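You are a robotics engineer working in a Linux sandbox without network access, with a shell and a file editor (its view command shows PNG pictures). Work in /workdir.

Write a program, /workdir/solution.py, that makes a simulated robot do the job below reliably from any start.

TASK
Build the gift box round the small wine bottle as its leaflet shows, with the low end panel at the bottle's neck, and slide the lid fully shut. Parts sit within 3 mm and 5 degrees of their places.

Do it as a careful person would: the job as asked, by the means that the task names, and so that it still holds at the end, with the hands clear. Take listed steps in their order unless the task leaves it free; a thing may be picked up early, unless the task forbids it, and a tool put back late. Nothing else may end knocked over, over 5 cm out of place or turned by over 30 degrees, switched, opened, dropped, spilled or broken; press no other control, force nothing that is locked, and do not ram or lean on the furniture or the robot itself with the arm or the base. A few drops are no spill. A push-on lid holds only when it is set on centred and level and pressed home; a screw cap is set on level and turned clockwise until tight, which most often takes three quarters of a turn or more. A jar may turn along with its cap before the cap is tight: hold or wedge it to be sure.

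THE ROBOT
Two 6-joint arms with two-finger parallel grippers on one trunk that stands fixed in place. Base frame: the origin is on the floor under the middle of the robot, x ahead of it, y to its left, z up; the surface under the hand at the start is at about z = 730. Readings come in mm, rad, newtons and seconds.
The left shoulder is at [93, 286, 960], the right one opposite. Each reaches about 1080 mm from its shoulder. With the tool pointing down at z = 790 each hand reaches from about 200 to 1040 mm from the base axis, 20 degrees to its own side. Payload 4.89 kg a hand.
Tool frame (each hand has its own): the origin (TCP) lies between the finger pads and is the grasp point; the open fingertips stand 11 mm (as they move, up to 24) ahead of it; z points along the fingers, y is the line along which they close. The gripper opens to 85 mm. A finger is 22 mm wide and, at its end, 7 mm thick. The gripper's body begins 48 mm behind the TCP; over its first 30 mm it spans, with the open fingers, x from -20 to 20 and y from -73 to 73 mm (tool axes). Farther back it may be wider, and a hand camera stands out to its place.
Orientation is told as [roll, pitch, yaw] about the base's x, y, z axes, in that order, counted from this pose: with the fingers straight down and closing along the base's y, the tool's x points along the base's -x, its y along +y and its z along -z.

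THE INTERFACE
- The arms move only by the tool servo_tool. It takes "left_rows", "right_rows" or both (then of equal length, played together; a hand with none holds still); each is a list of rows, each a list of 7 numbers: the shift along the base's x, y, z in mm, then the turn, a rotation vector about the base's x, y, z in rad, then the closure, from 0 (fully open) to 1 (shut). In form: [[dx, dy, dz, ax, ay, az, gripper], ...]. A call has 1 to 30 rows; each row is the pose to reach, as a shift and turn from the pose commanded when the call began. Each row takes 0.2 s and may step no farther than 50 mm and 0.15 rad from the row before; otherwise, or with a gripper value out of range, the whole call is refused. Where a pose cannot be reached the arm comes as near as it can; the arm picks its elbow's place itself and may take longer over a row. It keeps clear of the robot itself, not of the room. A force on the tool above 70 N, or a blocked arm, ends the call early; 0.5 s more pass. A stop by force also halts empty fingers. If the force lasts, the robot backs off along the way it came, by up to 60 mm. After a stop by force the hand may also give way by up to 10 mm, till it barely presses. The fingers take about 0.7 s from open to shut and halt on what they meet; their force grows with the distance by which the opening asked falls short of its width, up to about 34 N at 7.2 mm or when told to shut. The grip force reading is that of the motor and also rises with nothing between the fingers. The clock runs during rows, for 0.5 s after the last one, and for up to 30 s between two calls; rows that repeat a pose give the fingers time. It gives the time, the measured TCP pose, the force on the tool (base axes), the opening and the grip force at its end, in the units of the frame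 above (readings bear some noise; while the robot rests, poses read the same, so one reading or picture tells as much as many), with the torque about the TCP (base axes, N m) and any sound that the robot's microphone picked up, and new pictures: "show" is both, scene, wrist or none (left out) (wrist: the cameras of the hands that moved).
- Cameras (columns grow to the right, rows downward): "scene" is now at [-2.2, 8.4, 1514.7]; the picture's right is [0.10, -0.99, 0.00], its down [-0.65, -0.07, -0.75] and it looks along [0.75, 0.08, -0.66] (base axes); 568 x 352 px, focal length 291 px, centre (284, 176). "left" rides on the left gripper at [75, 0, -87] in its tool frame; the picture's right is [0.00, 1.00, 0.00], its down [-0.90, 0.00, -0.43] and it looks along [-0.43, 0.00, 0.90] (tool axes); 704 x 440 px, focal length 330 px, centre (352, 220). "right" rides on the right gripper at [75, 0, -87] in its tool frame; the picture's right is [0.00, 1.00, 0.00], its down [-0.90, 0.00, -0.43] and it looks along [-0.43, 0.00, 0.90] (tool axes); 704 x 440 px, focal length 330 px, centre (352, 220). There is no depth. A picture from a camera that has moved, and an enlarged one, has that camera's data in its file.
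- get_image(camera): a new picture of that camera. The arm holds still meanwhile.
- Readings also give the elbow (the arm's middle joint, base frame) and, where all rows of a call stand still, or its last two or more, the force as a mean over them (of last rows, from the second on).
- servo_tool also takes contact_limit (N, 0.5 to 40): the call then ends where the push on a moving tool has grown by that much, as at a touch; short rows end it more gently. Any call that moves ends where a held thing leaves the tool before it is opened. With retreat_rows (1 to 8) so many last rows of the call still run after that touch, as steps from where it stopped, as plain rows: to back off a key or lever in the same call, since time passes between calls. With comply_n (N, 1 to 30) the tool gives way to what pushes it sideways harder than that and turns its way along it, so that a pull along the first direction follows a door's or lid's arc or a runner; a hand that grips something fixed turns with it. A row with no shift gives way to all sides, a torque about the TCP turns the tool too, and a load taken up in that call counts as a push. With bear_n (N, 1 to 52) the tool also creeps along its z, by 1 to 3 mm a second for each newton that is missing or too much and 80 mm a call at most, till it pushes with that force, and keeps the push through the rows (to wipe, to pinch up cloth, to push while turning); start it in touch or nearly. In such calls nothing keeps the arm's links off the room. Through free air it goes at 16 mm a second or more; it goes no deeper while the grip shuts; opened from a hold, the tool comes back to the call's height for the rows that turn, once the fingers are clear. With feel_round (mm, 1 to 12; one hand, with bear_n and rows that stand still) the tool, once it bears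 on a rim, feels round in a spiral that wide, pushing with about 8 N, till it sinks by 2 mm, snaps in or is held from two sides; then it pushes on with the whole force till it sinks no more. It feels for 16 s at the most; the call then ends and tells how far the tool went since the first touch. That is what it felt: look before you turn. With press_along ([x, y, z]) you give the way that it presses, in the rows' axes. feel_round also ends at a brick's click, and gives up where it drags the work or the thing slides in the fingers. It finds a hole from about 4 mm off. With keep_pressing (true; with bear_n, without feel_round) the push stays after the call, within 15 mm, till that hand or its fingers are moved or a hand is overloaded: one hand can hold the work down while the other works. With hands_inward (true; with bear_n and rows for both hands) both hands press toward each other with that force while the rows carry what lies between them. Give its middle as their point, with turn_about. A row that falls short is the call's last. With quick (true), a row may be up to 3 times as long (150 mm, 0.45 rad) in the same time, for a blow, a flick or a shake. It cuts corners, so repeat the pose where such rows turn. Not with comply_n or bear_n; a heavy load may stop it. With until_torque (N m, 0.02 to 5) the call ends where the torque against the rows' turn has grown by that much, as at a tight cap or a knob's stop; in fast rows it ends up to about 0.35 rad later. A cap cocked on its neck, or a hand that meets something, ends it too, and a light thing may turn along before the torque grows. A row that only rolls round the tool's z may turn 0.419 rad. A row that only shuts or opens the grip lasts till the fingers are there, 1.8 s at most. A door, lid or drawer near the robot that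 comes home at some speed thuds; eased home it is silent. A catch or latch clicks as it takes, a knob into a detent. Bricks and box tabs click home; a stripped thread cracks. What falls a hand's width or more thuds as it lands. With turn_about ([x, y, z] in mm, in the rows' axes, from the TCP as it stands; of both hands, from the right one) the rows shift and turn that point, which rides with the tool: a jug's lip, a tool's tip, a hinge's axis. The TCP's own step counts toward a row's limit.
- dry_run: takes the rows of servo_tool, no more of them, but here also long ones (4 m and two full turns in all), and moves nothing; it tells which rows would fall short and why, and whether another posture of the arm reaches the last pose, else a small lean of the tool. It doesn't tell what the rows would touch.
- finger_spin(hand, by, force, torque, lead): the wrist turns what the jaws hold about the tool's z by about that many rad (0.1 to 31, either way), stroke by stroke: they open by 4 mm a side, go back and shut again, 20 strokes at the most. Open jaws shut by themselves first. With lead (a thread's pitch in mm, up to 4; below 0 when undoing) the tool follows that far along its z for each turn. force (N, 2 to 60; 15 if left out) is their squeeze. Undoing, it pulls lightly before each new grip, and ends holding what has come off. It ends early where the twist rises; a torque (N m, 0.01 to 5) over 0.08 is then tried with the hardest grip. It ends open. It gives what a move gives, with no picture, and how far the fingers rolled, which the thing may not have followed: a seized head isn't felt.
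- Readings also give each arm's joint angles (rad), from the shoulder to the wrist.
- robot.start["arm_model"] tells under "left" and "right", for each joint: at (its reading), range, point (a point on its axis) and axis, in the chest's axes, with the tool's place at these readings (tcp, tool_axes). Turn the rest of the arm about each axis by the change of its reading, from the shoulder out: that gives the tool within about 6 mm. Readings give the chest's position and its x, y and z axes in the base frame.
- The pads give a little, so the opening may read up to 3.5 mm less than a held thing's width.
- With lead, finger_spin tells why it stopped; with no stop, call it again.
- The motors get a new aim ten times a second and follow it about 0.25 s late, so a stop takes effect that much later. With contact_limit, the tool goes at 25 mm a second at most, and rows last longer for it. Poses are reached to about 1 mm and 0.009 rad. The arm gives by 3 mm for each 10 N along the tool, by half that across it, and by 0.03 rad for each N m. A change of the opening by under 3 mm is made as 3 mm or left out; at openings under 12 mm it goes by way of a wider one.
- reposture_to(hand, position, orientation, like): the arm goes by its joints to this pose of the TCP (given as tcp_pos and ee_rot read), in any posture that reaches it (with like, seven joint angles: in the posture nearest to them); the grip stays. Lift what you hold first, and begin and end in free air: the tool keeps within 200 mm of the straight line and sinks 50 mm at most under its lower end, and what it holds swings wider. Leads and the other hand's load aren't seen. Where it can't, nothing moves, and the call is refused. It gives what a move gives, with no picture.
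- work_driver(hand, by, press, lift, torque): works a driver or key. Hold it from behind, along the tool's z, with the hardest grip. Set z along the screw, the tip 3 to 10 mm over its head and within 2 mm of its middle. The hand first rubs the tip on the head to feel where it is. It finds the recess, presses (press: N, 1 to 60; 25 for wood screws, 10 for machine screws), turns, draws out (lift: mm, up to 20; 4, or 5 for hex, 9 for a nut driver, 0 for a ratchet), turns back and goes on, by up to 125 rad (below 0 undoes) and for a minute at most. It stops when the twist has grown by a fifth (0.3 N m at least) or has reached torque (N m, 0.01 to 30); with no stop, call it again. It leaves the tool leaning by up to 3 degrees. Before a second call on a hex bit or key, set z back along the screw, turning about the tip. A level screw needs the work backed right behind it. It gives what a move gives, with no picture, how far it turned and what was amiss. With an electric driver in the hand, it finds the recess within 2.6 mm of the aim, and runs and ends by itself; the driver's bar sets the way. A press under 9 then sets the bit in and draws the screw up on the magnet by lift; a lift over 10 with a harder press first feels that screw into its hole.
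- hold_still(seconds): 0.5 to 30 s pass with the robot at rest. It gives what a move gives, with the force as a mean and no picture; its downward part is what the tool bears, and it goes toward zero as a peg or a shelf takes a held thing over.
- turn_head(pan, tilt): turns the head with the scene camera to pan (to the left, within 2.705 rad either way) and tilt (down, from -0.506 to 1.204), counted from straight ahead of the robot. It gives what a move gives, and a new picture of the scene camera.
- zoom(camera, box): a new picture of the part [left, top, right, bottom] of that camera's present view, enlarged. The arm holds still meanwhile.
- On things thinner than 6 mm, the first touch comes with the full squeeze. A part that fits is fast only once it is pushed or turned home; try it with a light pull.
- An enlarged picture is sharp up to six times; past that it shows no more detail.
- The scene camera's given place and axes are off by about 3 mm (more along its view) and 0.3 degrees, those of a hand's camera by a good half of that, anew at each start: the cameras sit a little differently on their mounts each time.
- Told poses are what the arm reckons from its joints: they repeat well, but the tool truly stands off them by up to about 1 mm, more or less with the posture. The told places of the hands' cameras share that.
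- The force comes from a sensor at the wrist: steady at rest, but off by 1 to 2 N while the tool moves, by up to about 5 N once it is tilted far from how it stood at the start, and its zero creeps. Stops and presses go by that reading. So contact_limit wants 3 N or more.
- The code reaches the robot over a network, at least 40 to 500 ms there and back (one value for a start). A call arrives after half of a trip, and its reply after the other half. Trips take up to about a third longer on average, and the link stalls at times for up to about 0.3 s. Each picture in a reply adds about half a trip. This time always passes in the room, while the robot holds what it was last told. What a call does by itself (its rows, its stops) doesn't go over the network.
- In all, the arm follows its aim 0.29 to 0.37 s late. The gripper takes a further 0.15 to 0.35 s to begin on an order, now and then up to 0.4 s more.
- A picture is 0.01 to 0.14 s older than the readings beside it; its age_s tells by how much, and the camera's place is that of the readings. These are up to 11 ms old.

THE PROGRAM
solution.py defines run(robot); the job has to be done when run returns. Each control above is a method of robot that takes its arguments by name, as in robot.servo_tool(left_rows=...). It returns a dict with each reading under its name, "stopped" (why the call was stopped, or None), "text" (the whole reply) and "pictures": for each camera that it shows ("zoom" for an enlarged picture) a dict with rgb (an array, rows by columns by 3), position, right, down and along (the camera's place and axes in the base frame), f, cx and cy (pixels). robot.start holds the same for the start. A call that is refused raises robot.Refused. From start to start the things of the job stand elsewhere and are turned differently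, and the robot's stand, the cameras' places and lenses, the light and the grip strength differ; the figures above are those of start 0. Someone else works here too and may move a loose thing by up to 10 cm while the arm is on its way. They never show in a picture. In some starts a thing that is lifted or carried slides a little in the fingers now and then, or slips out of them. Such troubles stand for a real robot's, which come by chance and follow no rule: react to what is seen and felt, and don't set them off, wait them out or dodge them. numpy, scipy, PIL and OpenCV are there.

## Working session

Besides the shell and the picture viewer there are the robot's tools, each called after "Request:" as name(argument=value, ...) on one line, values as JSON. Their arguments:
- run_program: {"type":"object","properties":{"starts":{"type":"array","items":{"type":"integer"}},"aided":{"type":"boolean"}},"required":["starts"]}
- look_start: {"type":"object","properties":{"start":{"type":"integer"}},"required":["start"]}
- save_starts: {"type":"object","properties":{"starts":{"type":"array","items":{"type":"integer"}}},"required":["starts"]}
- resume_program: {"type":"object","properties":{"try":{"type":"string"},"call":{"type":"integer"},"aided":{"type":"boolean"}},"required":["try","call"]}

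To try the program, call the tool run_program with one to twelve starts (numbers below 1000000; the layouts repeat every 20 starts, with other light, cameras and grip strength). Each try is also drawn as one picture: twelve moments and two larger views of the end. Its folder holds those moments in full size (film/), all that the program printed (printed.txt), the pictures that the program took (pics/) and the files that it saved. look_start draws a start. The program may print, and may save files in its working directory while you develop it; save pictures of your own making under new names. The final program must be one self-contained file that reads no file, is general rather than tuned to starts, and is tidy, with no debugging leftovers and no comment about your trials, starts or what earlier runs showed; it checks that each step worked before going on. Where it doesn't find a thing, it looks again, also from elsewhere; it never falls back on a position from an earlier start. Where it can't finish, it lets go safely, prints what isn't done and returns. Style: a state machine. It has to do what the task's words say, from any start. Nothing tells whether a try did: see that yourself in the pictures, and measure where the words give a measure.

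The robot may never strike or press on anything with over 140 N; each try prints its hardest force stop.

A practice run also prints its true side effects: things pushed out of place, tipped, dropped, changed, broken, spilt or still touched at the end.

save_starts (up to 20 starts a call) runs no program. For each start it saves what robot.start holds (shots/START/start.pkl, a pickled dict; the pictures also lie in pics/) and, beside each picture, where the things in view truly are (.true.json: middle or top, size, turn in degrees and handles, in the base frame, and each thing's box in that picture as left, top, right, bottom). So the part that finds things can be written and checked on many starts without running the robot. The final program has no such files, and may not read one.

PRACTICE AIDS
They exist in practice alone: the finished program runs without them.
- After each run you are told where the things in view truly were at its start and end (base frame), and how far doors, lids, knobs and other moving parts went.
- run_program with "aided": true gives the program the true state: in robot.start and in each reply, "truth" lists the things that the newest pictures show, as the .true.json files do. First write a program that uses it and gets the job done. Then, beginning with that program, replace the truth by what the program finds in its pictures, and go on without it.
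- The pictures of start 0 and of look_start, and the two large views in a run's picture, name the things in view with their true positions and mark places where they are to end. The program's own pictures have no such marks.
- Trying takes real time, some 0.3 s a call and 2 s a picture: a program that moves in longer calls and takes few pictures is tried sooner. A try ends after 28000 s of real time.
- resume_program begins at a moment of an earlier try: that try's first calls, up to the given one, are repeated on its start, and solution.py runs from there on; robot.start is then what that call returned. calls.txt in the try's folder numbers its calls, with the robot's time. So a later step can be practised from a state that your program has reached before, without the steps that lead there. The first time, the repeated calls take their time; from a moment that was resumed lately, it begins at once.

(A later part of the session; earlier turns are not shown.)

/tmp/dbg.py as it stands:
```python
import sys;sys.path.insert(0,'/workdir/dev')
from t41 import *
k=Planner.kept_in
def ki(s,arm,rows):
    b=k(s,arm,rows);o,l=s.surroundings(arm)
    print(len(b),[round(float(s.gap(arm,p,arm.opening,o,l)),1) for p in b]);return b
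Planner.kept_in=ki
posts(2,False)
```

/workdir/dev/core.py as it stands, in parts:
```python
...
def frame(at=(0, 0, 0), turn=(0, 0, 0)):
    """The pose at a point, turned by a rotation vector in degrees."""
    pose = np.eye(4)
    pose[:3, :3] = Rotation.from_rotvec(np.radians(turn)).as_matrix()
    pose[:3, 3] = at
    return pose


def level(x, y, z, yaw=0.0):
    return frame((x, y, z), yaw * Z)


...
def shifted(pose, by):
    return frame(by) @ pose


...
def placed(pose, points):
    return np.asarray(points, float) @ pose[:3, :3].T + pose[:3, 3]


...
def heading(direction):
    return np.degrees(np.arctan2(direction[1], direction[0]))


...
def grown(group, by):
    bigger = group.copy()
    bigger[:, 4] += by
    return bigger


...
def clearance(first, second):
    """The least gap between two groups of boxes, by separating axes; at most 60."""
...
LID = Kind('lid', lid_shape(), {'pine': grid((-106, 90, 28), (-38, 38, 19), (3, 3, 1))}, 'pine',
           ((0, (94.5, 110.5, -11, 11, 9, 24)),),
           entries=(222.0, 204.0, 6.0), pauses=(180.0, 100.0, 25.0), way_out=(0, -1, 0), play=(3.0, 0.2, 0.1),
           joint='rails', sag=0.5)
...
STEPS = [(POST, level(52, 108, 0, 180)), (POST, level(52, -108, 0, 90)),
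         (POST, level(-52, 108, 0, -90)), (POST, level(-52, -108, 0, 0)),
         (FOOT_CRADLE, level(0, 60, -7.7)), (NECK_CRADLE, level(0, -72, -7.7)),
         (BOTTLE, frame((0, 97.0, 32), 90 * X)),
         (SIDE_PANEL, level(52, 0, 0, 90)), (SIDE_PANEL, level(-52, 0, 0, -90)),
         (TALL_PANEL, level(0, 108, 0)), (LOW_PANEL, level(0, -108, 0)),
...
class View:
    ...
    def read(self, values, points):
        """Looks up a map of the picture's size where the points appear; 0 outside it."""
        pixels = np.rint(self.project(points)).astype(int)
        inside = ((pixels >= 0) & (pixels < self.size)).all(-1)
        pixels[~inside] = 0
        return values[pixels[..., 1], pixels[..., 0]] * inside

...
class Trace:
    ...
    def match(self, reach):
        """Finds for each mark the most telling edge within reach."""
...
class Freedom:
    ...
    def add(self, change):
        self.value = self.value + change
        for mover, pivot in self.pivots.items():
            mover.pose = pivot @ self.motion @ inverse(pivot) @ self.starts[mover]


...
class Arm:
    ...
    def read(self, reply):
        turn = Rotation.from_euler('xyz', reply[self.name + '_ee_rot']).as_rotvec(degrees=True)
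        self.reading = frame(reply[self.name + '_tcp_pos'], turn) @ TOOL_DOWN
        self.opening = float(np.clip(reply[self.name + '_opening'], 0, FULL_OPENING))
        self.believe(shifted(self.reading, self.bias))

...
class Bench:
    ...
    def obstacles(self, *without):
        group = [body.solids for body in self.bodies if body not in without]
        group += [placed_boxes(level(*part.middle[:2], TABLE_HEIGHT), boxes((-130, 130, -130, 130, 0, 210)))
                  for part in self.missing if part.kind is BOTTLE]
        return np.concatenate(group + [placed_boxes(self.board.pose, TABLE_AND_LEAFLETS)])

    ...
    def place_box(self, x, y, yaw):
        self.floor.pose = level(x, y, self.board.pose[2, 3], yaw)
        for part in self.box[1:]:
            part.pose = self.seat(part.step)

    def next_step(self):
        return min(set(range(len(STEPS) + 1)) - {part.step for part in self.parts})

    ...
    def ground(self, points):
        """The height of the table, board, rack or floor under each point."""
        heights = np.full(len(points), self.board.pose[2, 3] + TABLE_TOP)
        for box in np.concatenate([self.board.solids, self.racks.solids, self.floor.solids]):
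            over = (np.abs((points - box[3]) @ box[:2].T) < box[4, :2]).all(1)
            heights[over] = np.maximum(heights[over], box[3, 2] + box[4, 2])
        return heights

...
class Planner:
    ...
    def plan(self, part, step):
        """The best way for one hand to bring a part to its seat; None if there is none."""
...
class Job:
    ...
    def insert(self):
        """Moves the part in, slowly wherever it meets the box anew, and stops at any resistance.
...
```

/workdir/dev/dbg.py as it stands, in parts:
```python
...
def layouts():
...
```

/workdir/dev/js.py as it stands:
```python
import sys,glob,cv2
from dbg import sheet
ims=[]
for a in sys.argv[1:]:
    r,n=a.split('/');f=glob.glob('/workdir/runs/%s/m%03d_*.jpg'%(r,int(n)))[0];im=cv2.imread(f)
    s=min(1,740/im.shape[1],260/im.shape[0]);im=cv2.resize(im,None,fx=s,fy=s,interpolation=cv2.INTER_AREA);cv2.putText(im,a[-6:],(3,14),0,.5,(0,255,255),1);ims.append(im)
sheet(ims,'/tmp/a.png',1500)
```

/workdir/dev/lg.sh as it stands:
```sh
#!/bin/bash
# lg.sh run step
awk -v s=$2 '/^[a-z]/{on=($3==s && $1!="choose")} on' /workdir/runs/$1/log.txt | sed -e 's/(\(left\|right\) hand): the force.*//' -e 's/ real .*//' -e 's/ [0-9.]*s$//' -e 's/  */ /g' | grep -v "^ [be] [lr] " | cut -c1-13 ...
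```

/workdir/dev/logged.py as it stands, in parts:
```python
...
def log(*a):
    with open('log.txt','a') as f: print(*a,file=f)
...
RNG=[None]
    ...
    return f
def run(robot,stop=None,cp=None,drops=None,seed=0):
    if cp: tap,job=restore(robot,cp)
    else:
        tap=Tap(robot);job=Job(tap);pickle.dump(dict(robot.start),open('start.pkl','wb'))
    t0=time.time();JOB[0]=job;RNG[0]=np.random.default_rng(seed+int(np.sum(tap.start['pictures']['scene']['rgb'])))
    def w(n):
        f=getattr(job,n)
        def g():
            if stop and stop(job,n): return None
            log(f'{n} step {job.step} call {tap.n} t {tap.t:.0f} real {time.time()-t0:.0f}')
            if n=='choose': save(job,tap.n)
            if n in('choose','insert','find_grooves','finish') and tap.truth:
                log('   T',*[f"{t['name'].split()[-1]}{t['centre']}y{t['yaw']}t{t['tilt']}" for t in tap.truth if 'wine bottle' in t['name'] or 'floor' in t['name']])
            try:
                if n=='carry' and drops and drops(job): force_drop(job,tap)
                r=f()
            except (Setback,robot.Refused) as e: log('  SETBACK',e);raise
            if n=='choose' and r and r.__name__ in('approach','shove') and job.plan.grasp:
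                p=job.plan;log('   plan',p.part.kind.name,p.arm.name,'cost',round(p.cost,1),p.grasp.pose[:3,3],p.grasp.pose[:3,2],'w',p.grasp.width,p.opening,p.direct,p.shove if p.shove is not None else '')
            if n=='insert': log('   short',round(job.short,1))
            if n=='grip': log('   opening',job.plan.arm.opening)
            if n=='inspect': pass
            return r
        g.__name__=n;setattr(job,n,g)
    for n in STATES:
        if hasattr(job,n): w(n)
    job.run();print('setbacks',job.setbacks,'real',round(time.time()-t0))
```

```bash
cd /workdir/dev; python3 - <<'E'
s=open('logged.py').read()
s=s.replace("def run(robot,stop=None,cp=None,drops=None,seed=0):","""def fake_move(job,done):
    b=job.bench;step=b.next_step();rng=RNG[0]
    if b.missing or b.doubted or step in done or step not in MOVES: return
    done.add(step);kind=STEPS[step][0];part=[p for p in b.parts if p.kind is kind and p.step is None][0];true=part.pose
    for _ in range(200):
        a=rng.uniform(0,6.3);d=rng.uniform(25,100)*np.array([np.cos(a),np.sin(a),0]);c=part.middle;part.pose=true;c=part.middle
        part.pose=level(*(c+d),rng.uniform(-20,20))@frame(-c)@true
        g0=b.ground(placed(true,part.shape.corners)).max();g1=b.ground(part.corners).max()
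        if kind is LID: g1=g0=max(g0,g1)
        if abs(g1-g0)<13:
            part.pose=shifted(part.pose,(g1-g0)*Z)
            if clearance(grown(part.solids,-1.5),b.obstacles(part))>0 and job.planner.plan(part,step):
                log('   FORCED MOVE',kind.name,d);return
    part.pose=true
MOVES=set();BOX=set()
def run(robot,stop=None,cp=None,drops=None,seed=0):
    done=set();boxed=set()""")
s=s.replace("                if n=='carry' and drops","""                if n=='choose': fake_move(job,done)
                if n=='carry' and job.step in BOX and job.step not in boxed:
                    boxed.add(job.step);b=job.bench;a=RNG[0].uniform(0,6.3);d=RNG[0].uniform(25,70)*np.array([np.cos(a),np.sin(a)]);keep_=b.floor.pose
                    b.place_box(*(keep_[:2,3]+d),heading(keep_[:3,0]));log('   FORCED BOX',d)
                if n=='carry' and drops""")
open('logged.py','w').write(s)
E
cat > ../solution.py <<'E'
import sys; sys.path.insert(0,'/workdir/dev'); import logged, numpy as np
def run(robot):
    logged.MOVES.update((4,6,11))
    logged.BOX.add(int(np.sum(robot.start['pictures']['scene']['rgb']))%3)
    logged.run(robot, lambda job,n: job.setbacks[job.step]>12)
E
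```

```text
(no output)
```

Request:
run_program(starts=[92000,92002,92005,92007,92009,92012,92014,92018])

```text
start 92000: the program ran to its end; ended at 1082 s after 544 calls; force stops 0; side effects: none; picture: runs/057_start92000/film.png
truly, at the start (base frame, mm): grooved walnut corner post middle [705.0, -95.0, 790.0], turned 0.0 degrees; grooved walnut corner post middle [705.0, -145.0, 790.0], turned -90.0 degrees; grooved walnut corner post middle [705.0, -195.0, 790.0], turned -90.0 degrees; grooved walnut corner post middle [705.0, -245.0, 790.0], turned -180.0 degrees; railed side panel middle [835.0, 420.0, 785.0], turned -90.0 degrees; railed side panel middle [890.0, 420.0, 785.0], turned -90.0 degrees; tall end panel middle [775.0, 356.0, 785.0], turned -90.0 degrees; low end panel middle [775.0, 484.0, 779.0], turned -90.0 degrees; bottle neck cradle middle [720.0, 356.0, 766.0], turned -90.0 degrees; bottle foot cradle middle [952.0, 361.0, 756.0], turned 122.0 degrees; small wine bottle middle [927.0, -319.0, 840.0], turned -20.0 degrees; small sliding lid middle [815.0, -166.0, 769.0], turned -90.0 degrees; teal kit board middle [820.0, 120.0, 748.0], turned -90.0 degrees; mortised gift box floor middle [835.0, 120.0, 749.0], turned -90.0 degrees
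truly, at the end (base frame, mm): grooved walnut corner post middle [887.0, 228.0, 790.0], turned -180.0 degrees; grooved walnut corner post middle [782.0, 12.0, 790.0], turned 0.0 degrees; grooved walnut corner post middle [887.0, 12.0, 790.0], turned 90.0 degrees; grooved walnut corner post middle [782.0, 228.0, 790.0], turned -90.0 degrees; railed side panel middle [882.0, 120.0, 794.0], turned 90.0 degrees; railed side panel middle [787.0, 120.0, 794.0], turned -90.0 degrees; tall end panel middle [835.0, 228.0, 794.0], turned 0.0 degrees; low end panel middle [835.0, 12.0, 788.0], turned -180.0 degrees; bottle neck cradle middle [835.0, 48.0, 767.0], turned 0.0 degrees; small wine bottle middle [835.0, 119.0, 788.0], turned -180.0 degrees; small sliding lid middle [833.0, 115.0, 831.0], turned -90.0 degrees
Setback: no way is free for the right arm
Setback: the box is not where it was
Setback: the foot cradle is not where it was
Setback: the bottle is not where it was
Setback: the lid is not where it was
Setback: the lid has caught and moved in the fingers
Setback: the lid has caught and moved in the fingers
Setback: the corner post seems to have been knocked out of place
Setback: the corner post does not sit in its place
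Setback: the corner post does not sit in its place
The gift box is built and its lid is shut.
Not done: a corner post seems a little out of place, and no hand can get at it.
Not done: a corner post seems a little out of place, and no hand can get at it.
setbacks [0, 4, 0, 1, 1, 0, 1, 0, 0, 0, 0, 5, 0] real 1527

start 92002: the program ran to its end; ended at 883 s after 428 calls; force stops 0; side effects: none; picture: runs/057_start92002/film.png
truly, at the start (base frame, mm): grooved walnut corner post middle [555.0, -145.0, 790.0], turned 0.0 degrees; grooved walnut corner post middle [555.0, -195.0, 790.0], turned -90.0 degrees; grooved walnut corner post middle [555.0, -245.0, 790.0], turned -90.0 degrees; grooved walnut corner post middle [555.0, -295.0, 790.0], turned -180.0 degrees; railed side panel middle [686.0, 370.0, 785.0], turned -90.0 degrees; railed side panel middle [741.0, 370.0, 785.0], turned -90.0 degrees; tall end panel middle [625.0, 306.0, 785.0], turned -90.0 degrees; low end panel middle [625.0, 434.0, 779.0], turned -90.0 degrees; bottle neck cradle middle [570.0, 306.0, 766.0], turned -90.0 degrees; bottle foot cradle middle [538.0, 462.0, 756.0], turned -80.0 degrees; small wine bottle middle [711.0, -505.0, 756.0], turned -177.0 degrees; small sliding lid middle [665.0, -216.0, 769.0], turned -90.0 degrees; mortised gift box floor middle [685.0, 70.0, 749.0], turned -90.0 degrees; ice pail leaflet middle [939.0, -155.0, 863.0], turned -90.0 degrees; teal kit board middle [670.0, 70.0, 748.0], turned -90.0 degrees; gift box leaflet middle [939.0, 295.0, 863.0], turned -90.0 degrees
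truly, at the end (base frame, mm): grooved walnut corner post middle [737.0, 178.0, 790.0], turned -180.0 degrees; grooved walnut corner post middle [737.0, -38.0, 790.0], turned 90.0 degrees; grooved walnut corner post middle [633.0, 178.0, 790.0], turned -90.0 degrees; grooved walnut corner post middle [633.0, -38.0, 790.0], turned 0.0 degrees; railed side panel middle [732.0, 71.0, 794.0], turned 90.0 degrees; railed side panel middle [638.0, 70.0, 794.0], turned -90.0 degrees; tall end panel middle [685.0, 178.0, 794.0], turned 0.0 degrees; low end panel middle [686.0, -38.0, 788.0], turned -180.0 degrees; bottle neck cradle middle [685.0, -2.0, 767.0], turned -180.0 degrees; bottle foot cradle middle [685.0, 130.0, 762.0], turned -180.0 degrees; small wine bottle middle [685.0, 69.0, 788.0], turned 180.0 degrees; small sliding lid middle [685.0, 65.0, 831.0], turned -90.0 degrees
Setback: the box is not where it was
Setback: the corner post sticks 6 mm before its seat
Setback: the foot cradle is not where it was
Setback: the bottle is not where it was
Setback: the lid is not where it was
The gift box is built and its lid is shut.
setbacks [4, 0, 0, 0, 1, 0, 1, 0, 0, 0, 0, 1, 0] real 1243

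start 92005: the program ran to its end; ended at 956 s after 443 calls; force stops 0; side effects: none; picture: runs/057_start92005/film.png
truly, at the start (base frame, mm): grooved walnut corner post middle [555.0, -195.0, 790.0], turned 0.0 degrees; grooved walnut corner post middle [555.0, -245.0, 790.0], turned -90.0 degrees; grooved walnut corner post middle [555.0, -295.0, 790.0], turned -90.0 degrees; grooved walnut corner post middle [555.0, -345.0, 790.0], turned -180.0 degrees; railed side panel middle [686.0, 320.0, 785.0], turned -90.0 degrees; railed side panel middle [741.0, 320.0, 785.0], turned -90.0 degrees; tall end panel middle [625.0, 256.0, 785.0], turned -90.0 degrees; low end panel middle [625.0, 384.0, 779.0], turned -90.0 degrees; bottle neck cradle middle [570.0, 256.0, 766.0], turned -90.0 degrees; bottle foot cradle middle [495.0, 433.0, 734.0], turned 78.0 degrees; small wine bottle middle [682.0, -549.0, 756.0], turned 0.0 degrees; small sliding lid middle [665.0, -266.0, 769.0], turned -90.0 degrees; teal kit board middle [670.0, 20.0, 748.0], turned -90.0 degrees; mortised gift box floor middle [685.0, 20.0, 749.0], turned -90.0 degrees; ice pail leaflet middle [939.0, -205.0, 863.0], turned -90.0 degrees
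truly, at the end (base frame, mm): grooved walnut corner post middle [737.0, 127.0, 790.0], turned 180.0 degrees; grooved walnut corner post middle [736.0, -89.0, 790.0], turned 90.0 degrees; grooved walnut corner post middle [633.0, 128.0, 790.0], turned -90.0 degrees; grooved walnut corner post middle [632.0, -89.0, 790.0], turned 0.0 degrees; railed side panel middle [731.0, 20.0, 794.0], turned 90.0 degrees; railed side panel middle [638.0, 20.0, 794.0], turned -90.0 degrees; tall end panel middle [685.0, 127.0, 794.0], turned 0.0 degrees; low end panel middle [684.0, -89.0, 788.0], turned -180.0 degrees; bottle neck cradle middle [685.0, -53.0, 767.0], turned 180.0 degrees; bottle foot cradle middle [685.0, 79.0, 762.0], turned 0.0 degrees; small wine bottle middle [685.0, 20.0, 788.0], turned 0.0 degrees; small sliding lid middle [685.0, 14.0, 831.0], turned -90.0 degrees
Setback: the box is not where it was
Setback: the foot cradle is not where it was
Setback: the corner post seems to have been knocked out of place
Setback: the bottle is not where it was
Setback: the lid is not where it was
The gift box is built and its lid is shut.
setbacks [3, 0, 0, 0, 2, 0, 1, 0, 0, 0, 0, 1, 0] real 1285

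start 92007: the program ran to its end; ended at 780 s after 387 calls; force stops 0; side effects: none; picture: runs/057_start92007/film.png
truly, at the start (base frame, mm): grooved walnut corner post middle [755.0, -145.0, 790.0], turned 0.0 degrees; grooved walnut corner post middle [755.0, -195.0, 790.0], turned -90.0 degrees; grooved walnut corner post middle [755.0, -245.0, 790.0], turned -90.0 degrees; grooved walnut corner post middle [755.0, -295.0, 790.0], turned -180.0 degrees; railed side panel middle [886.0, 370.0, 785.0], turned -90.0 degrees; railed side panel middle [941.0, 370.0, 785.0], turned -90.0 degrees; tall end panel middle [825.0, 306.0, 785.0], turned -90.0 degrees; low end panel middle [825.0, 434.0, 779.0], turned -90.0 degrees; bottle neck cradle middle [770.0, 306.0, 766.0], turned -90.0 degrees; bottle foot cradle middle [996.0, 333.0, 756.0], turned -104.0 degrees; small wine bottle middle [993.0, -322.0, 840.0], turned -164.0 degrees; small sliding lid middle [865.0, -216.0, 769.0], turned -90.0 degrees
truly, at the end (base frame, mm): grooved walnut corner post middle [937.0, -38.0, 790.0], turned 90.0 degrees; grooved walnut corner post middle [937.0, 178.0, 790.0], turned -180.0 degrees; grooved walnut corner post middle [833.0, 178.0, 790.0], turned -90.0 degrees; grooved walnut corner post middle [833.0, -38.0, 790.0], turned 0.0 degrees; railed side panel middle [886.0, 370.0, 785.0], turned -90.0 degrees; railed side panel middle [941.0, 370.0, 785.0], turned -90.0 degrees; tall end panel middle [825.0, 306.0, 785.0], turned -90.0 degrees; low end panel middle [825.0, 434.0, 779.0], turned -90.0 degrees; bottle neck cradle middle [886.0, -2.0, 767.0], turned -180.0 degrees; bottle foot cradle middle [885.0, 130.0, 762.0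], turned -180.0 degrees; small wine bottle middle [1064.0, -320.0, 831.0], turned -159.0 degrees; small sliding lid middle [865.0, -216.0, 769.0], turned -90.0 degrees
Setback: the foot cradle is not where it was
Setback: the bottle is not where it was
Setback: the bottle is not to be found
Setback: the bottle is not to be found
setbacks [0, 0, 0, 0, 1, 0, 21, 0, 0, 0, 0, 0, 0] real 1026

start 92009: the program ran to its end; ended at 851 s after 458 calls; force stops 0; side effects: none; picture: runs/057_start92009/film.png
truly, at the start (base frame, mm): grooved walnut corner post middle [655.0, -195.0, 790.0], turned 0.0 degrees; grooved walnut corner post middle [655.0, -245.0, 790.0], turned -90.0 degrees; grooved walnut corner post middle [655.0, -295.0, 790.0], turned -90.0 degrees; grooved walnut corner post middle [655.0, -345.0, 790.0], turned -180.0 degrees; railed side panel middle [786.0, 320.0, 785.0], turned -90.0 degrees; railed side panel middle [841.0, 320.0, 785.0], turned -90.0 degrees; tall end panel middle [725.0, 256.0, 785.0], turned -90.0 degrees; low end panel middle [725.0, 384.0, 779.0], turned -90.0 degrees; bottle neck cradle middle [670.0, 256.0, 766.0], turned -90.0 degrees; bottle foot cradle middle [642.0, 177.0, 756.0], turned -40.0 degrees; small wine bottle middle [866.0, -411.0, 840.0], turned 67.0 degrees; small sliding lid middle [765.0, -266.0, 769.0], turned -90.0 degrees; teal kit board middle [770.0, 20.0, 748.0], turned -90.0 degrees; mortised gift box floor middle [785.0, 20.0, 749.0], turned -90.0 degrees
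truly, at the end (base frame, mm): grooved walnut corner post middle [837.0, 129.0, 790.0], turned -180.0 degrees; grooved walnut corner post middle [838.0, -87.0, 790.0], turned 90.0 degrees; grooved walnut corner post middle [733.0, 129.0, 790.0], turned -90.0 degrees; grooved walnut corner post middle [734.0, -88.0, 790.0], turned 0.0 degrees; railed side panel middle [832.0, 21.0, 794.0], turned 90.0 degrees; railed side panel middle [739.0, 21.0, 794.0], turned -90.0 degrees; tall end panel middle [785.0, 129.0, 794.0], turned 0.0 degrees; low end panel middle [786.0, -88.0, 788.0], turned -180.0 degrees; bottle neck cradle middle [785.0, -51.0, 767.0], turned 180.0 degrees; small wine bottle middle [785.0, 20.0, 788.0], turned 0.0 degrees; small sliding lid middle [785.0, 15.0, 831.0], turned -90.0 degrees
Setback: the box is not where it was
Setback: the corner post sticks 6 mm before its seat
Setback: the foot cradle is not where it was
Setback: the bottle is not where it was
Setback: the low end panel has slipped out of the fingers
Setback: the lid is not where it was
The gift box is built and its lid is shut.
setbacks [4, 0, 0, 0, 1, 0, 1, 0, 0, 0, 1, 1, 0] real 1268

start 92012: the program ran to its end; ended at 994 s after 433 calls; force stops 0; side effects: none; picture: runs/057_start92012/film.png
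truly, at the start (base frame, mm): grooved walnut corner post middle [705.0, -145.0, 790.0], turned 0.0 degrees; grooved walnut corner post middle [705.0, -195.0, 790.0], turned -90.0 degrees; grooved walnut corner post middle [705.0, -245.0, 790.0], turned -90.0 degrees; grooved walnut corner post middle [705.0, -295.0, 790.0], turned -180.0 degrees; railed side panel middle [836.0, 370.0, 785.0], turned -90.0 degrees; railed side panel middle [891.0, 370.0, 785.0], turned -90.0 degrees; tall end panel middle [775.0, 306.0, 785.0], turned -90.0 degrees; low end panel middle [775.0, 434.0, 779.0], turned -90.0 degrees; bottle neck cradle middle [720.0, 306.0, 766.0], turned -90.0 degrees; bottle foot cradle middle [687.0, 450.0, 756.0], turned -80.0 degrees; small wine bottle middle [941.0, -294.0, 840.0], turned 45.0 degrees; small sliding lid middle [815.0, -216.0, 769.0], turned -90.0 degrees; mortised gift box floor middle [835.0, 70.0, 749.0], turned -90.0 degrees; teal kit board middle [820.0, 70.0, 748.0], turned -90.0 degrees
truly, at the end (base frame, mm): grooved walnut corner post middle [886.0, 179.0, 790.0], turned 180.0 degrees; grooved walnut corner post middle [886.0, -38.0, 790.0], turned 90.0 degrees; grooved walnut corner post middle [782.0, 179.0, 790.0], turned -90.0 degrees; grooved walnut corner post middle [782.0, -38.0, 790.0], turned 0.0 degrees; railed side panel middle [881.0, 71.0, 794.0], turned 90.0 degrees; railed side panel middle [788.0, 71.0, 794.0], turned -90.0 degrees; tall end panel middle [834.0, 179.0, 794.0], turned 0.0 degrees; low end panel middle [834.0, -38.0, 788.0], turned -180.0 degrees; bottle neck cradle middle [835.0, -2.0, 767.0], turned 180.0 degrees; small wine bottle middle [835.0, 70.0, 788.0], turned 179.0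 degrees; small sliding lid middle [835.0, 65.0, 831.0], turned -90.0 degrees
Setback: the corner post sticks 6 mm before its seat
Setback: the foot cradle is not where it was
Setback: the bottle is not where it was
Setback: the lid is not where it was
The gift box is built and its lid is shut.
setbacks [0, 0, 0, 1, 1, 0, 1, 0, 0, 0, 0, 1, 0] real 1392

start 92014: the program ran to its end; ended at 1057 s after 436 calls; force stops 0; side effects: none; picture: runs/057_start92014/film.png
truly, at the start (base frame, mm): grooved walnut corner post middle [655.0, -295.0, 790.0], turned 0.0 degrees; grooved walnut corner post middle [655.0, -345.0, 790.0], turned -90.0 degrees; grooved walnut corner post middle [655.0, -395.0, 790.0], turned -90.0 degrees; grooved walnut corner post middle [655.0, -445.0, 790.0], turned -180.0 degrees; railed side panel middle [786.0, 220.0, 785.0], turned -90.0 degrees; railed side panel middle [841.0, 220.0, 785.0], turned -90.0 degrees; tall end panel middle [725.0, 156.0, 785.0], turned -90.0 degrees; low end panel middle [725.0, 284.0, 779.0], turned -90.0 degrees; bottle neck cradle middle [670.0, 156.0, 766.0], turned -90.0 degrees; bottle foot cradle middle [597.0, 222.0, 744.0], turned 84.0 degrees; small wine bottle middle [880.0, -420.0, 840.0], turned -5.0 degrees; small sliding lid middle [765.0, -366.0, 769.0], turned -90.0 degrees; teal kit board middle [770.0, -80.0, 748.0], turned -90.0 degrees; ice pail leaflet middle [1039.0, -305.0, 863.0], turned -90.0 degrees; mortised gift box floor middle [785.0, -80.0, 749.0], turned -90.0 degrees; gift box leaflet middle [1039.0, 145.0, 863.0], turned -90.0 degrees
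truly, at the end (base frame, mm): grooved walnut corner post middle [837.0, 28.0, 790.0], turned 180.0 degrees; grooved walnut corner post middle [836.0, -188.0, 790.0], turned 90.0 degrees; grooved walnut corner post middle [733.0, 29.0, 790.0], turned -90.0 degrees; grooved walnut corner post middle [732.0, -188.0, 790.0], turned 0.0 degrees; railed side panel middle [832.0, -80.0, 794.0], turned 90.0 degrees; railed side panel middle [738.0, -79.0, 794.0], turned -90.0 degrees; tall end panel middle [786.0, 29.0, 794.0], turned 0.0 degrees; low end panel middle [785.0, -188.0, 788.0], turned 180.0 degrees; bottle neck cradle middle [785.0, -152.0, 767.0], turned 0.0 degrees; bottle foot cradle middle [785.0, -20.0, 762.0], turned 0.0 degrees; small wine bottle middle [785.0, -79.0, 788.0], turned 180.0 degrees; small sliding lid middle [785.0, -85.0, 831.0], turned -90.0 degrees
Setback: the box is not where it was
Setback: the corner post sticks 6 mm before its seat
Setback: the foot cradle is not where it was
Setback: the bottle is not where it was
Setback: the lid is not where it was
Setback: the bottle seems to have been knocked out of place
The gift box is built and its lid is shut.
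setbacks [0, 3, 0, 1, 1, 0, 1, 0, 0, 0, 0, 2, 0] real 1392

start 92018: the program ran to its end; ended at 961 s after 449 calls; force stops 0; side effects: none; picture: runs/057_start92018/film.png
truly, at the start (base frame, mm): grooved walnut corner post middle [655.0, -295.0, 790.0], turned 0.0 degrees; grooved walnut corner post middle [655.0, -345.0, 790.0], turned -90.0 degrees; grooved walnut corner post middle [655.0, -395.0, 790.0], turned -90.0 degrees; grooved walnut corner post middle [655.0, -445.0, 790.0], turned -180.0 degrees; railed side panel middle [786.0, 220.0, 785.0], turned -90.0 degrees; railed side panel middle [841.0, 220.0, 785.0], turned -90.0 degrees; tall end panel middle [725.0, 156.0, 785.0], turned -90.0 degrees; low end panel middle [725.0, 284.0, 779.0], turned -90.0 degrees; bottle neck cradle middle [670.0, 156.0, 766.0], turned -90.0 degrees; bottle foot cradle middle [594.0, 94.0, 734.0], turned 80.0 degrees; small wine bottle middle [823.0, -657.0, 756.0], turned 180.0 degrees; small sliding lid middle [765.0, -366.0, 769.0], turned -90.0 degrees; teal kit board middle [770.0, -80.0, 748.0], turned -90.0 degrees; mortised gift box floor middle [785.0, -80.0, 749.0], turned -90.0 degrees; gift box leaflet middle [1039.0, 145.0, 863.0], turned -90.0 degrees
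truly, at the end (base frame, mm): grooved walnut corner post middle [837.0, 28.0, 790.0], turned 180.0 degrees; grooved walnut corner post middle [837.0, -188.0, 790.0], turned 90.0 degrees; grooved walnut corner post middle [733.0, 29.0, 790.0], turned -90.0 degrees; grooved walnut corner post middle [733.0, -187.0, 790.0], turned 0.0 degrees; railed side panel middle [832.0, -79.0, 794.0], turned 90.0 degrees; railed side panel middle [738.0, -79.0, 794.0], turned -90.0 degrees; tall end panel middle [786.0, 29.0, 794.0], turned 0.0 degrees; low end panel middle [785.0, -187.0, 788.0], turned -180.0 degrees; small wine bottle middle [785.0, -79.0, 788.0], turned 180.0 degrees; small sliding lid middle [785.0, -85.0, 831.0], turned -90.0 degrees
Setback: the box is not where it was
Setback: the corner post sticks 6 mm before its seat
Setback: the corner post sticks 6 mm before its seat
Setback: the foot cradle is not where it was
Setback: the bottle is not where it was
Setback: the lid is not where it was
The gift box is built and its lid is shut.
setbacks [0, 0, 4, 1, 1, 0, 1, 0, 0, 0, 0, 1, 0] real 1330
```

```bash
cd /workdir; grep -n "FORCED" runs/057_*/log.txt | cut -c10-100 | grep -i "bottle"; awk '/FORCED MOVE bottle/{on=1} on' runs/057_start92007/log.txt | cut -c1-150 | head -40; python3 dev/brief.py 057_start92000 | tail -32
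```

```text
start92000/log.txt:362:   FORCED MOVE bottle [  0.  -69.1   0. ]
start92002/log.txt:318:   FORCED MOVE bottle [ 22.5 -37.1   0. ]
start92005/log.txt:335:   FORCED MOVE bottle [-88.3  29.    0. ]
start92007/log.txt:331:   FORCED MOVE bottle [ -0.7 -66.5   0. ]
start92009/log.txt:326:   FORCED MOVE bottle [46.8 12.5  0. ]
start92012/log.txt:308:   FORCED MOVE bottle [ 5.8 90.4  0. ]
start92014/log.txt:316:   FORCED MOVE bottle [-9.6 56.4  0. ]
start92018/log.txt:343:   FORCED MOVE bottle [-40.2 -77.6   0. ]
   FORCED MOVE bottle [ -0.7 -66.5   0. ]
      e l 660 fast [0.08, -0.17, -0.03] [-0.22, 0.0, -0.15]
      e l 0 fast [0.18, -0.17, -0.03] [-0.22, 0.0, -0.15]
   plan bottle right cost 8.8 [ 0.  6. 84.] [ 0.  -0.7 -0.7] w 52.0 72.0 True 
approach step 6 call 239 t 517 real 664
      e r 524 fast [-0.59, -0.43, 0.07] [0.2, -0.05, 0.35]
      b r [1.01, 0.45, 0.41] 126 [-0.62, -0.23, -0.1] [0.15, -0.06, 0.36]
   46 loose d [10.  5. -0.] [ 0.1 -0.2  0. ] sup [0.15, 0.0] 0.12 at [1003.7 -382.7  840. ] 0.1s
  SETBACK the bottle is not where it was
recover step 6 call 242 t 522 real 672
choose step 6 call 242 t 522 real 672
search step 6 call 242 t 522 real 672
      e r 524 fast [0.01, 0.05, -0.09] [0.08, -0.29, -0.17]
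      e r 0 fast [0.11, 0.15, -0.09] [0.07, 0.24, -0.16]
   47 locate 1 bottle [ 17.4   0.  828. ] [0. 0. 1.] 0 0.0 0.5s
   48 locate 1 bottle [ 993.7 -387.7  840. ] [-0. -0.  1.] 36 0.0 0.3s
   49 locate 1 bottle [ 17.4   0.  828. ] [0. 0. 1.] 0 0.0 0.4s
   50 locate 1 bottle [883.3  76.6 787. ] [ 0.1 -1.   0. ] 6 5.71 0.3s
      e r 395 fast [0.03, 0.35, -0.28] [-0.11, 0.05, 0.2]
      b r [1.02, 0.44, 0.42] 114 [0.19, 0.18, -0.01] [-0.05, 0.04, 0.27]
      e r 183 fast [-0.02, -0.47, 0.15] [-0.05, -0.01, 0.15]
      b r [1.02, 0.46, 0.42] 103 [-0.02, -0.13, 0.29] [0.05, 0.02, 0.14]
   51 locate 3 bottle [  2.7   0.  828. ] [0. 0. 1.] 8 0.0 1.4s
      e r 199 fast [-0.2, -0.54, -0.16] [0.09, 0.05, -0.21]
      b r [1.01, 0.45, 0.42] 134 [-0.44, -0.61, -0.3] [0.02, 0.09, -0.17]
      e r 211 fast [-0.26, -0.2, 0.75] [0.21, 0.06, 0.0]
      b r [1.01, 0.46, 0.41] 148 [-0.2, -0.09, 0.61] [0.17, 0.03, 0.05]
   52 locate 3 bottle [  2.7   0.  828. ] [0. 0. 1.] 8 0.0 1.3s
      e r 199 fast [-0.02, -0.51, 0.22] [0.06, -0.23, -0.12]
      b r [1.01, 0.45, 0.41] 124 [-0.23, -0.64, 0.05] [0.11, -0.21, -0.03]
      e r 183 fast [-0.3, -0.68, 0.54] [-0.08, -0.09, -0.06]
      b r [1.01, 0.45, 0.4] 113 [-0.27, -0.8, 0.44] [-0.07, -0.14, -0.0]
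   53 locate 3 bottle [  2.7   0.  828. ] [0. 0. 1.] 8 0.0 1.4s
      e r 290 fast [-0.1, -0.32, -0.06] [0.28, 0.1, 0.04]
      b r [1.01, 0.44, 0.41] 79 [0.1, -0.46, 0.14] [0.29, 0.1, 0.06]
      e r 260 fast [-0.27, -0.02, 0.16] [0.02, -0.14, 0.07]
      b r [1.02, 0.43, 0.41] -100 [-0.1, -0.35, 0.01] [0.0, -0.1, -0.03]
   54 locate 3 bottle [  2.7   0.  828. ] [0. 0. 1.] 8 0.0 1.3s
      e r 261 fast [-0.23, -0.01, -0.37] [-0.19, 0.19, 0.04]
      b r [1.04, 0.43, 0.41] -64 [0.3, -0.05, -0.29] [-0.2, 0.12, 0.11]
  choose 3 174  FORCED MOVE foot cradle [-7.3 41.8 0. ]
  approach 4 176  34 loose d [-7.4 -0.9 -0. ] [ 0.1 -0.1 -3.7] sup [0.21, 0.0] 0.21
  approach 4 176  SETBACK the foot cradle is not where it was
  search 4 179  39 locate 4 foot cradle [793.3 214.8 777.4] [ 0.5 -0.4 0.7] -146 1.49 3.8s
  search 4 179  40 locate 4 foot cradle [783.7 10.7 868.9] [-0.9 -0. -0.5] -166 33.78 4.2s
  search 4 179  41 locate 3 foot cradle [951.2 360.9 755.5] [ 0. -0. 1.] -58 152.69 3.4s
  search 4 179  42 locate 4 foot cradle [951.5 360.4 755.5] [-0. 0. 1.] 122 212.66 6.5s
  choose 5 257  FORCED MOVE bottle [ 0. -69.1 0. ]
  choose 5 257  plan bottle right cost 8.0 [ 0. 6.7 83.2] [ 0. -0.8 -0.6] w 52.0 72.0 True
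  approach 6 259  49 loose d [-7.5 1.1 0.1] [ 0.2 -0.3 0. ] sup [0.15, 0.12] 0.13
  approach 6 259  SETBACK the bottle is not where it was
  search 6 262  54 locate 4 bottle [ 925.2 -318. 840. ] [-0. -0. 1.] -142 215.93 6.8s
  choose 6 279  plan bottle right cost 8.0 [ 0. 6.7 83.2] [ 0. -0.8 -0.6] w 52.0 72.0 True
  approach 6 279  55 loose d [-0.1 -0.9 0.2] [0. 0.1 4.5] sup [0.63, 0.82] 0.74
  choose 10 430  FORCED MOVE lid [-46.5 -62.7 0. ]
  approach 11 432  78 loose d [-4.5 1.2 -0. ] [ 0.3 -0.2 -5.2] sup [0.28, 0.13] 0.2
  approach 11 432  SETBACK the lid is not where it was
  search 11 435  83 locate 4 lid [ 812.9 -165.5 769.4] [ 0. -0. 1.] -90 329.41 9.3s
  align 11 459  85 held d [ 3.4 0. -1. ] [-0. -0.4 -0.1] sup [0.46, 0.95, 0.93] 0.84
  align 11 466  SETBACK the lid has caught and moved in the fingers
  align 11 470  SETBACK the lid has caught and moved in the fingers
  align 11 474  89 old 1 d [ 0.4 -3.5 0.1] [ 5.7 0.1 -0.5] 0.79
  align 11 474  90 old 3 d [ 0.5 -3.7 -0.1] [ 5.8 -0.2 -0.2] 0.86
  align 11 474  SETBACK the corner post seems to have been knocked out of place
  review 11 478
  review 11 478  91 seated d [ 1.1 -3.9 -1.4] [6.2 0.9 0. ] sup [0.65, 0.93] 0.8
  review 11 478  SETBACK the corner post does not sit in its place
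  review 3 482
  review 3 482  92 seated d [-0.1 -3.8 0.9] [ 6.1 -0.3 0.1] sup [0.97, 0.85] 0.9
  review 3 482  SETBACK the corner post does not sit in its place
  search 1 490  97 locate 4 lid [ 833.3 -128.7 768.8] [ 0. -0. 1.] -90 324.72 6.8s
  end finish 12 542
```

View /workdir/runs/057_start92007/film.png

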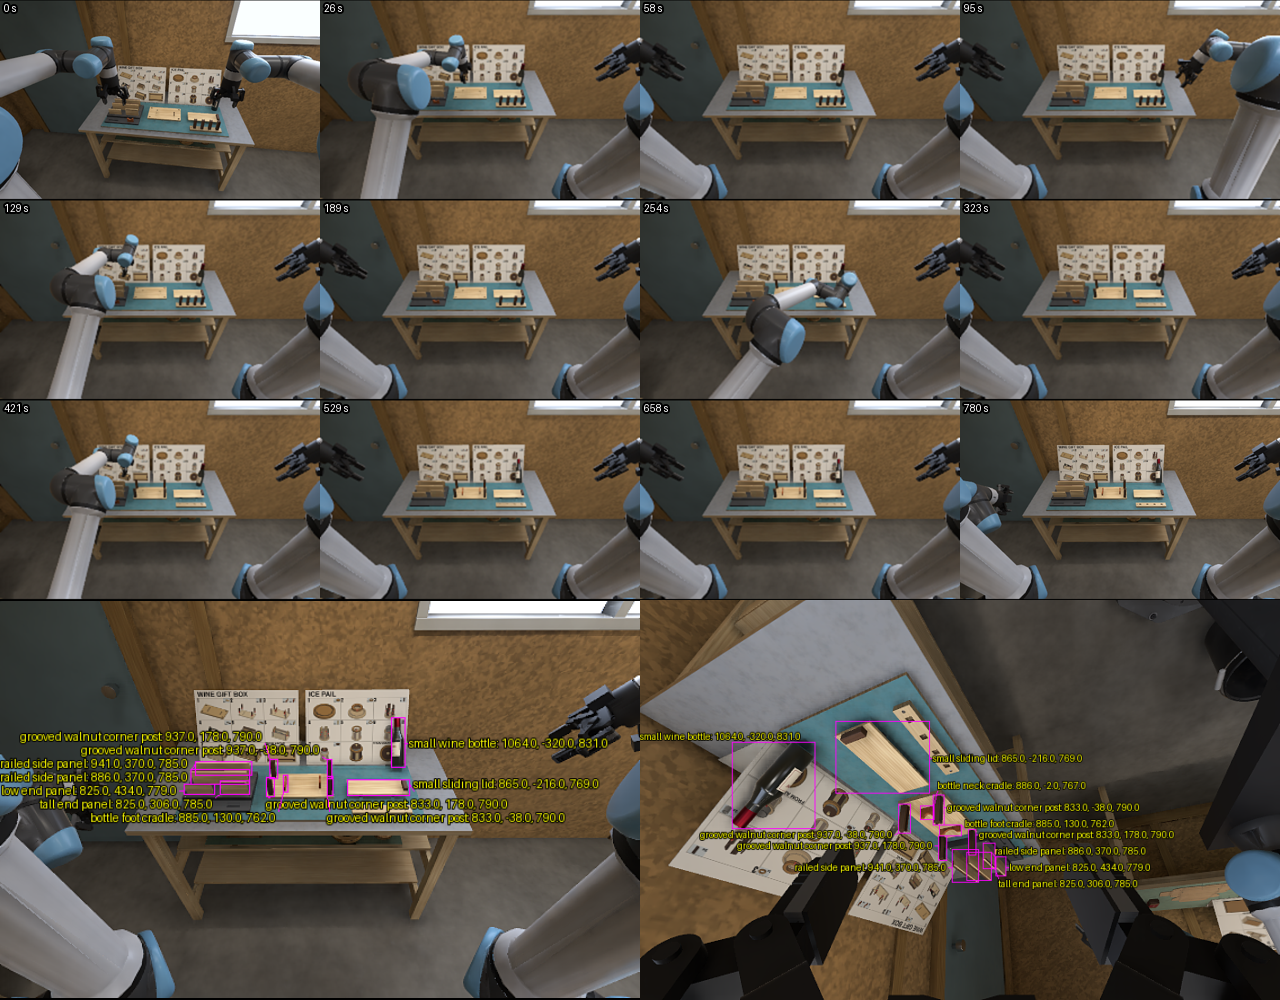

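```bash
cd /workdir/dev; cat > t44.py <<'E'
from dbg import *
import glob,re
np.set_printoptions(precision=0,suppress=True)
L=layouts();n=0
for d in sorted(glob.glob('/workdir/runs/0[2345]*')):
    try: lines=open(d+'/log.txt').read().split('\n')
    except: continue
    if not lines[0].startswith('survey') or not any('calibrate' in l for l in lines[:30]) or 'FORCED MOVE' in ''.join(lines): continue
    lay=L[int(d.split('start')[1])%20];kind=None;seen=set();n+=1
    for l in lines:
        m=re.match(r'\s+plan (.*) (left|right) ',l)
        if m: kind=m.group(1)
        m=re.match(r'\s+(\d+) loose .* (\S+) at \[(.*?)\]',l)
        if m and kind not in seen and kind!='corner post':
            seen.add(kind);p=np.array(m.group(3).split(),float)
            key={'foot cradle':'bottle foot cradle','bottle':'small wine bottle','lid':'small sliding lid','neck cradle':'bottle neck cradle'}.get(kind,kind)
            if key in lay and (np.linalg.norm(p-lay[key][0])>5 or float(m.group(2))<.5): print(d[14:],kind,p,lay[key][0],m.group(2))
print(n)
E
python3 t44.py; grep -h "has been moved\|not where it was" -B3 ../runs/040_start40013/log.txt ../runs/034_start126/log.txt | cut -c1-140
```

```text
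021_start29 bottle [ 875. -425.  830.] [ 866. -411.  840.] 0.18
8
      e l 746 fast [0.05, -0.18, -0.17] [-0.17, 0.16, -0.12]
      b l [-0.33, -0.29, 0.15] 164 [-0.01, -0.43, -0.12] [-0.13, 0.11, -0.12]
   30 loose d [-0.  -0.9 -0. ] [ 86.9 -24.6  -0.1] sup [0.93, 0.98] 0.95 at [ 582.6 -174.6  751. ] 0.3s
  SETBACK the corner post has been moved
--
      e r 351 fast [-0.54, -0.65, -0.05] [-0.16, 0.07, -0.05]
      b r [-0.27, 0.83, 0.38] -175 [-0.83, -0.63, -0.49] [-0.14, 0.07, -0.11]
   36 loose d [ 0.2 -0.2  0.4] [-0.3 -0.8 -8.6] sup [0.74, 0.84] 0.8 at [ 876.8 -495.9  840.4] 0.1s
  SETBACK the bottle has been moved
```

```bash
cd /workdir/dev; head -5 ../runs/056_start91000/log.txt | cut -c1-100; sed -i "s/ or not any('calibrate' in l for l in lines\[:30\])/ or not any(l.startswith('calibrate') for l in lines)/; s/if not lines\[0\].startswith('survey')/if False/" t44.py; python3 t44.py
```

```text
      b l [-0.72, 0.83, 0.1] -179 [0.0, 0.0, 0.0] [0.0, 0.0, 0.0]
      b r [1.04, 0.28, 0.35] -179 [0.0, 0.0, 0.0] [0.0, 0.0, 0.0]
survey step 0 call 0 t 0 real 0
      e l 169 fast [-0.46, 0.17, 0.3] [0.1, -0.16, -0.04]
      e r 289 fast [0.11, -0.09, 0.11] [0.01, 0.08, -0.19]
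021_start29 bottle [ 875. -425.  830.] [ 866. -411.  840.] 0.18
031_start107 foot cradle [630. 194. 754.] [996. 333. 756.] 0.32
134
```

```bash
cd /workdir; bash dev/lg.sh 057_start92000 11 | sed -n '8,62p'; grep -l "lid has caught" runs/0{39,40,41,52,53,54,56}_*/printed.txt; cd dev; python3 js.py 057_start92000/84 057_start92000/85 057_start92000/86 057_start92000/87
```

```text
 81 locate 1 lid [ 815.3 -166.5 767.6] [-0. 0. 1.] -90 98.29
 82 locate 1 lid [836.3 113.4 834.3] [-0. -0. 1.] -90 16.7
 83 locate 4 lid [ 812.9 -165.5 769.4] [ 0. -0. 1.] -90 329.41
approach step 11 call 452 t 871
 84 loose d [ 0.3 -0.2 0. ] [-0.3 -0. -0.2] sup [0.95, 0.94] 0.94 at [ 813.2 -165.8 769.4]
grip step 11 call 455 t 883
 f [ 812. -268. 790.6] [-0.1 0.7 1.5] [-11. 3. 0.]
 opening 16.0
lift step 11 call 457 t 889
 f [ 811.7 -268.4 820.5] [-0.5 0.3 -0.3] [-11. -5. -2.]
carry step 11 call 458 t 892
align step 11 call 459 t 894
 84 box d [ 0.7 0.9 -0.5] [-0.1 -0.2 0.1] sup [0.0, 0.96, 0.98] 0.9 at [835.2 120. 749.1]
 85 held d [ 3.4 0. -1. ] [-0. -0.4 -0.1] sup [0.46, 0.95, 0.93] 0.84 at [ 837.4 -130.9 830.6]
 f [ 832.6 -231.8 852.8] [-0.7 0.4 0.3] [-12. -7. -2.]
lay_nose step 11 call 463 t 898
 f [ 832. -195.1 857.1] [0.3 0. 0.4] [-8. 6. 0.]
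 f [ 832.3 -195. 851.2] [-0.7 0.4 1.7] [ 7. -3. 2.]
insert step 11 call 465 t 905
 f [ 832.2 -167. 850.7] [0.1 0.5 1.2] [-1. 1. -3.]
 short 179.3
align step 11 call 466 t 909
 85 box d [-2.6 0.1 0.1] [-0. 0.1 -0.1] sup [0.3, 0.98, 0.98] 0.89 at [832.7 121. 749.3]
 86 held d [-3. -0.1 0.6] [ 0.3 -0.1 0.1] sup [0.89, 0.95, 0.94] 0.93 at [832.9 -64.6 830.3]
 SETBACK the lid has caught and moved in the fingers
recover step 11 call 469 t 909
 f [ 832.3 -189. 850.8] [-0.3 1.1 0.7] [-12. 3. -1.]
align step 11 call 470 t 914
 86 box d [ 2.4 -0.8 0. ] [-0. -0.1 0. ] sup [0.05, 1.0, 0.98] 0.88 at [834.9 120.2 749.2]
 87 held d [2.7 0.1 0.2] [0. 0. 0.1] sup [0.45, 0.94, 0.89] 0.81 at [835.3 -86.3 830.3]
 SETBACK the lid has caught and moved in the fingers
recover step 11 call 473 t 914
 f [ 832.1 -211.2 850.4] [-0.1 1.1 0.8] [-22. 4. -3.]
align step 11 call 474 t 920
 87 box d [-0.5 -0.6 -0. ] [-0.1 0.1 -0.2] sup [0.0, 0.92, 0.98] 0.81 at [834.5 120.2 749.3]
 88 held d [ 0.2 -0. -0.5] [-0.1 0.1 -0.1] sup [0.47, 0.87, 0.94] 0.82 at [ 835.6 -108.8 829. ]
 89 old 1 d [ 0.4 -3.5 0.1] [ 5.7 0.1 -0.5] 0.79
 90 old 3 d [ 0.5 -3.7 -0.1] [ 5.8 -0.2 -0.2] 0.86
 SETBACK the corner post seems to have been knocked out of place
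recover step 11 call 477 t 920
 f [ 832.4 -230.8 850.7] [0.1 0.7 0.2] [-16. 4. -1.]
review step 11 call 478 t 924
 90 box d [ 0.2 -1.5 -0.1] [0.1 0.1 0.1] sup [0.81, 0.75] 0.7 at [834.7 119.6 749.6]
 91 seated d [ 1.1 -3.9 -1.4] [6.2 0.9 0. ] sup [0.65, 0.93] 0.8 at [784. 7.6 789.5]
 SETBACK the corner post does not sit in its place
recover step 11 call 482 t 935
approach step 11 call 508 t 999
 98 loose d [ 0.7 -0.7 0.2] [-0.1 0. -0.1] sup [0.88, 0.93] 0.91 at [ 834. -129.4 769. ]
grip step 11 call 511 t 1017
 f [ 834.2 -231.4 789.4] [-0.5 1.2 1.2] [-19. -4. -1.]
 opening 16.0
lift step 11 call 513 t 1023
 f [ 833.3 -231.6 889.2] [0.3 0.3 0.2] [-12. 8. -2.]
carry step 11 call 514 t 1028
align step 11 call 515 t 1030
runs/040_start40003/printed.txt
runs/041_start60007/printed.txt
```

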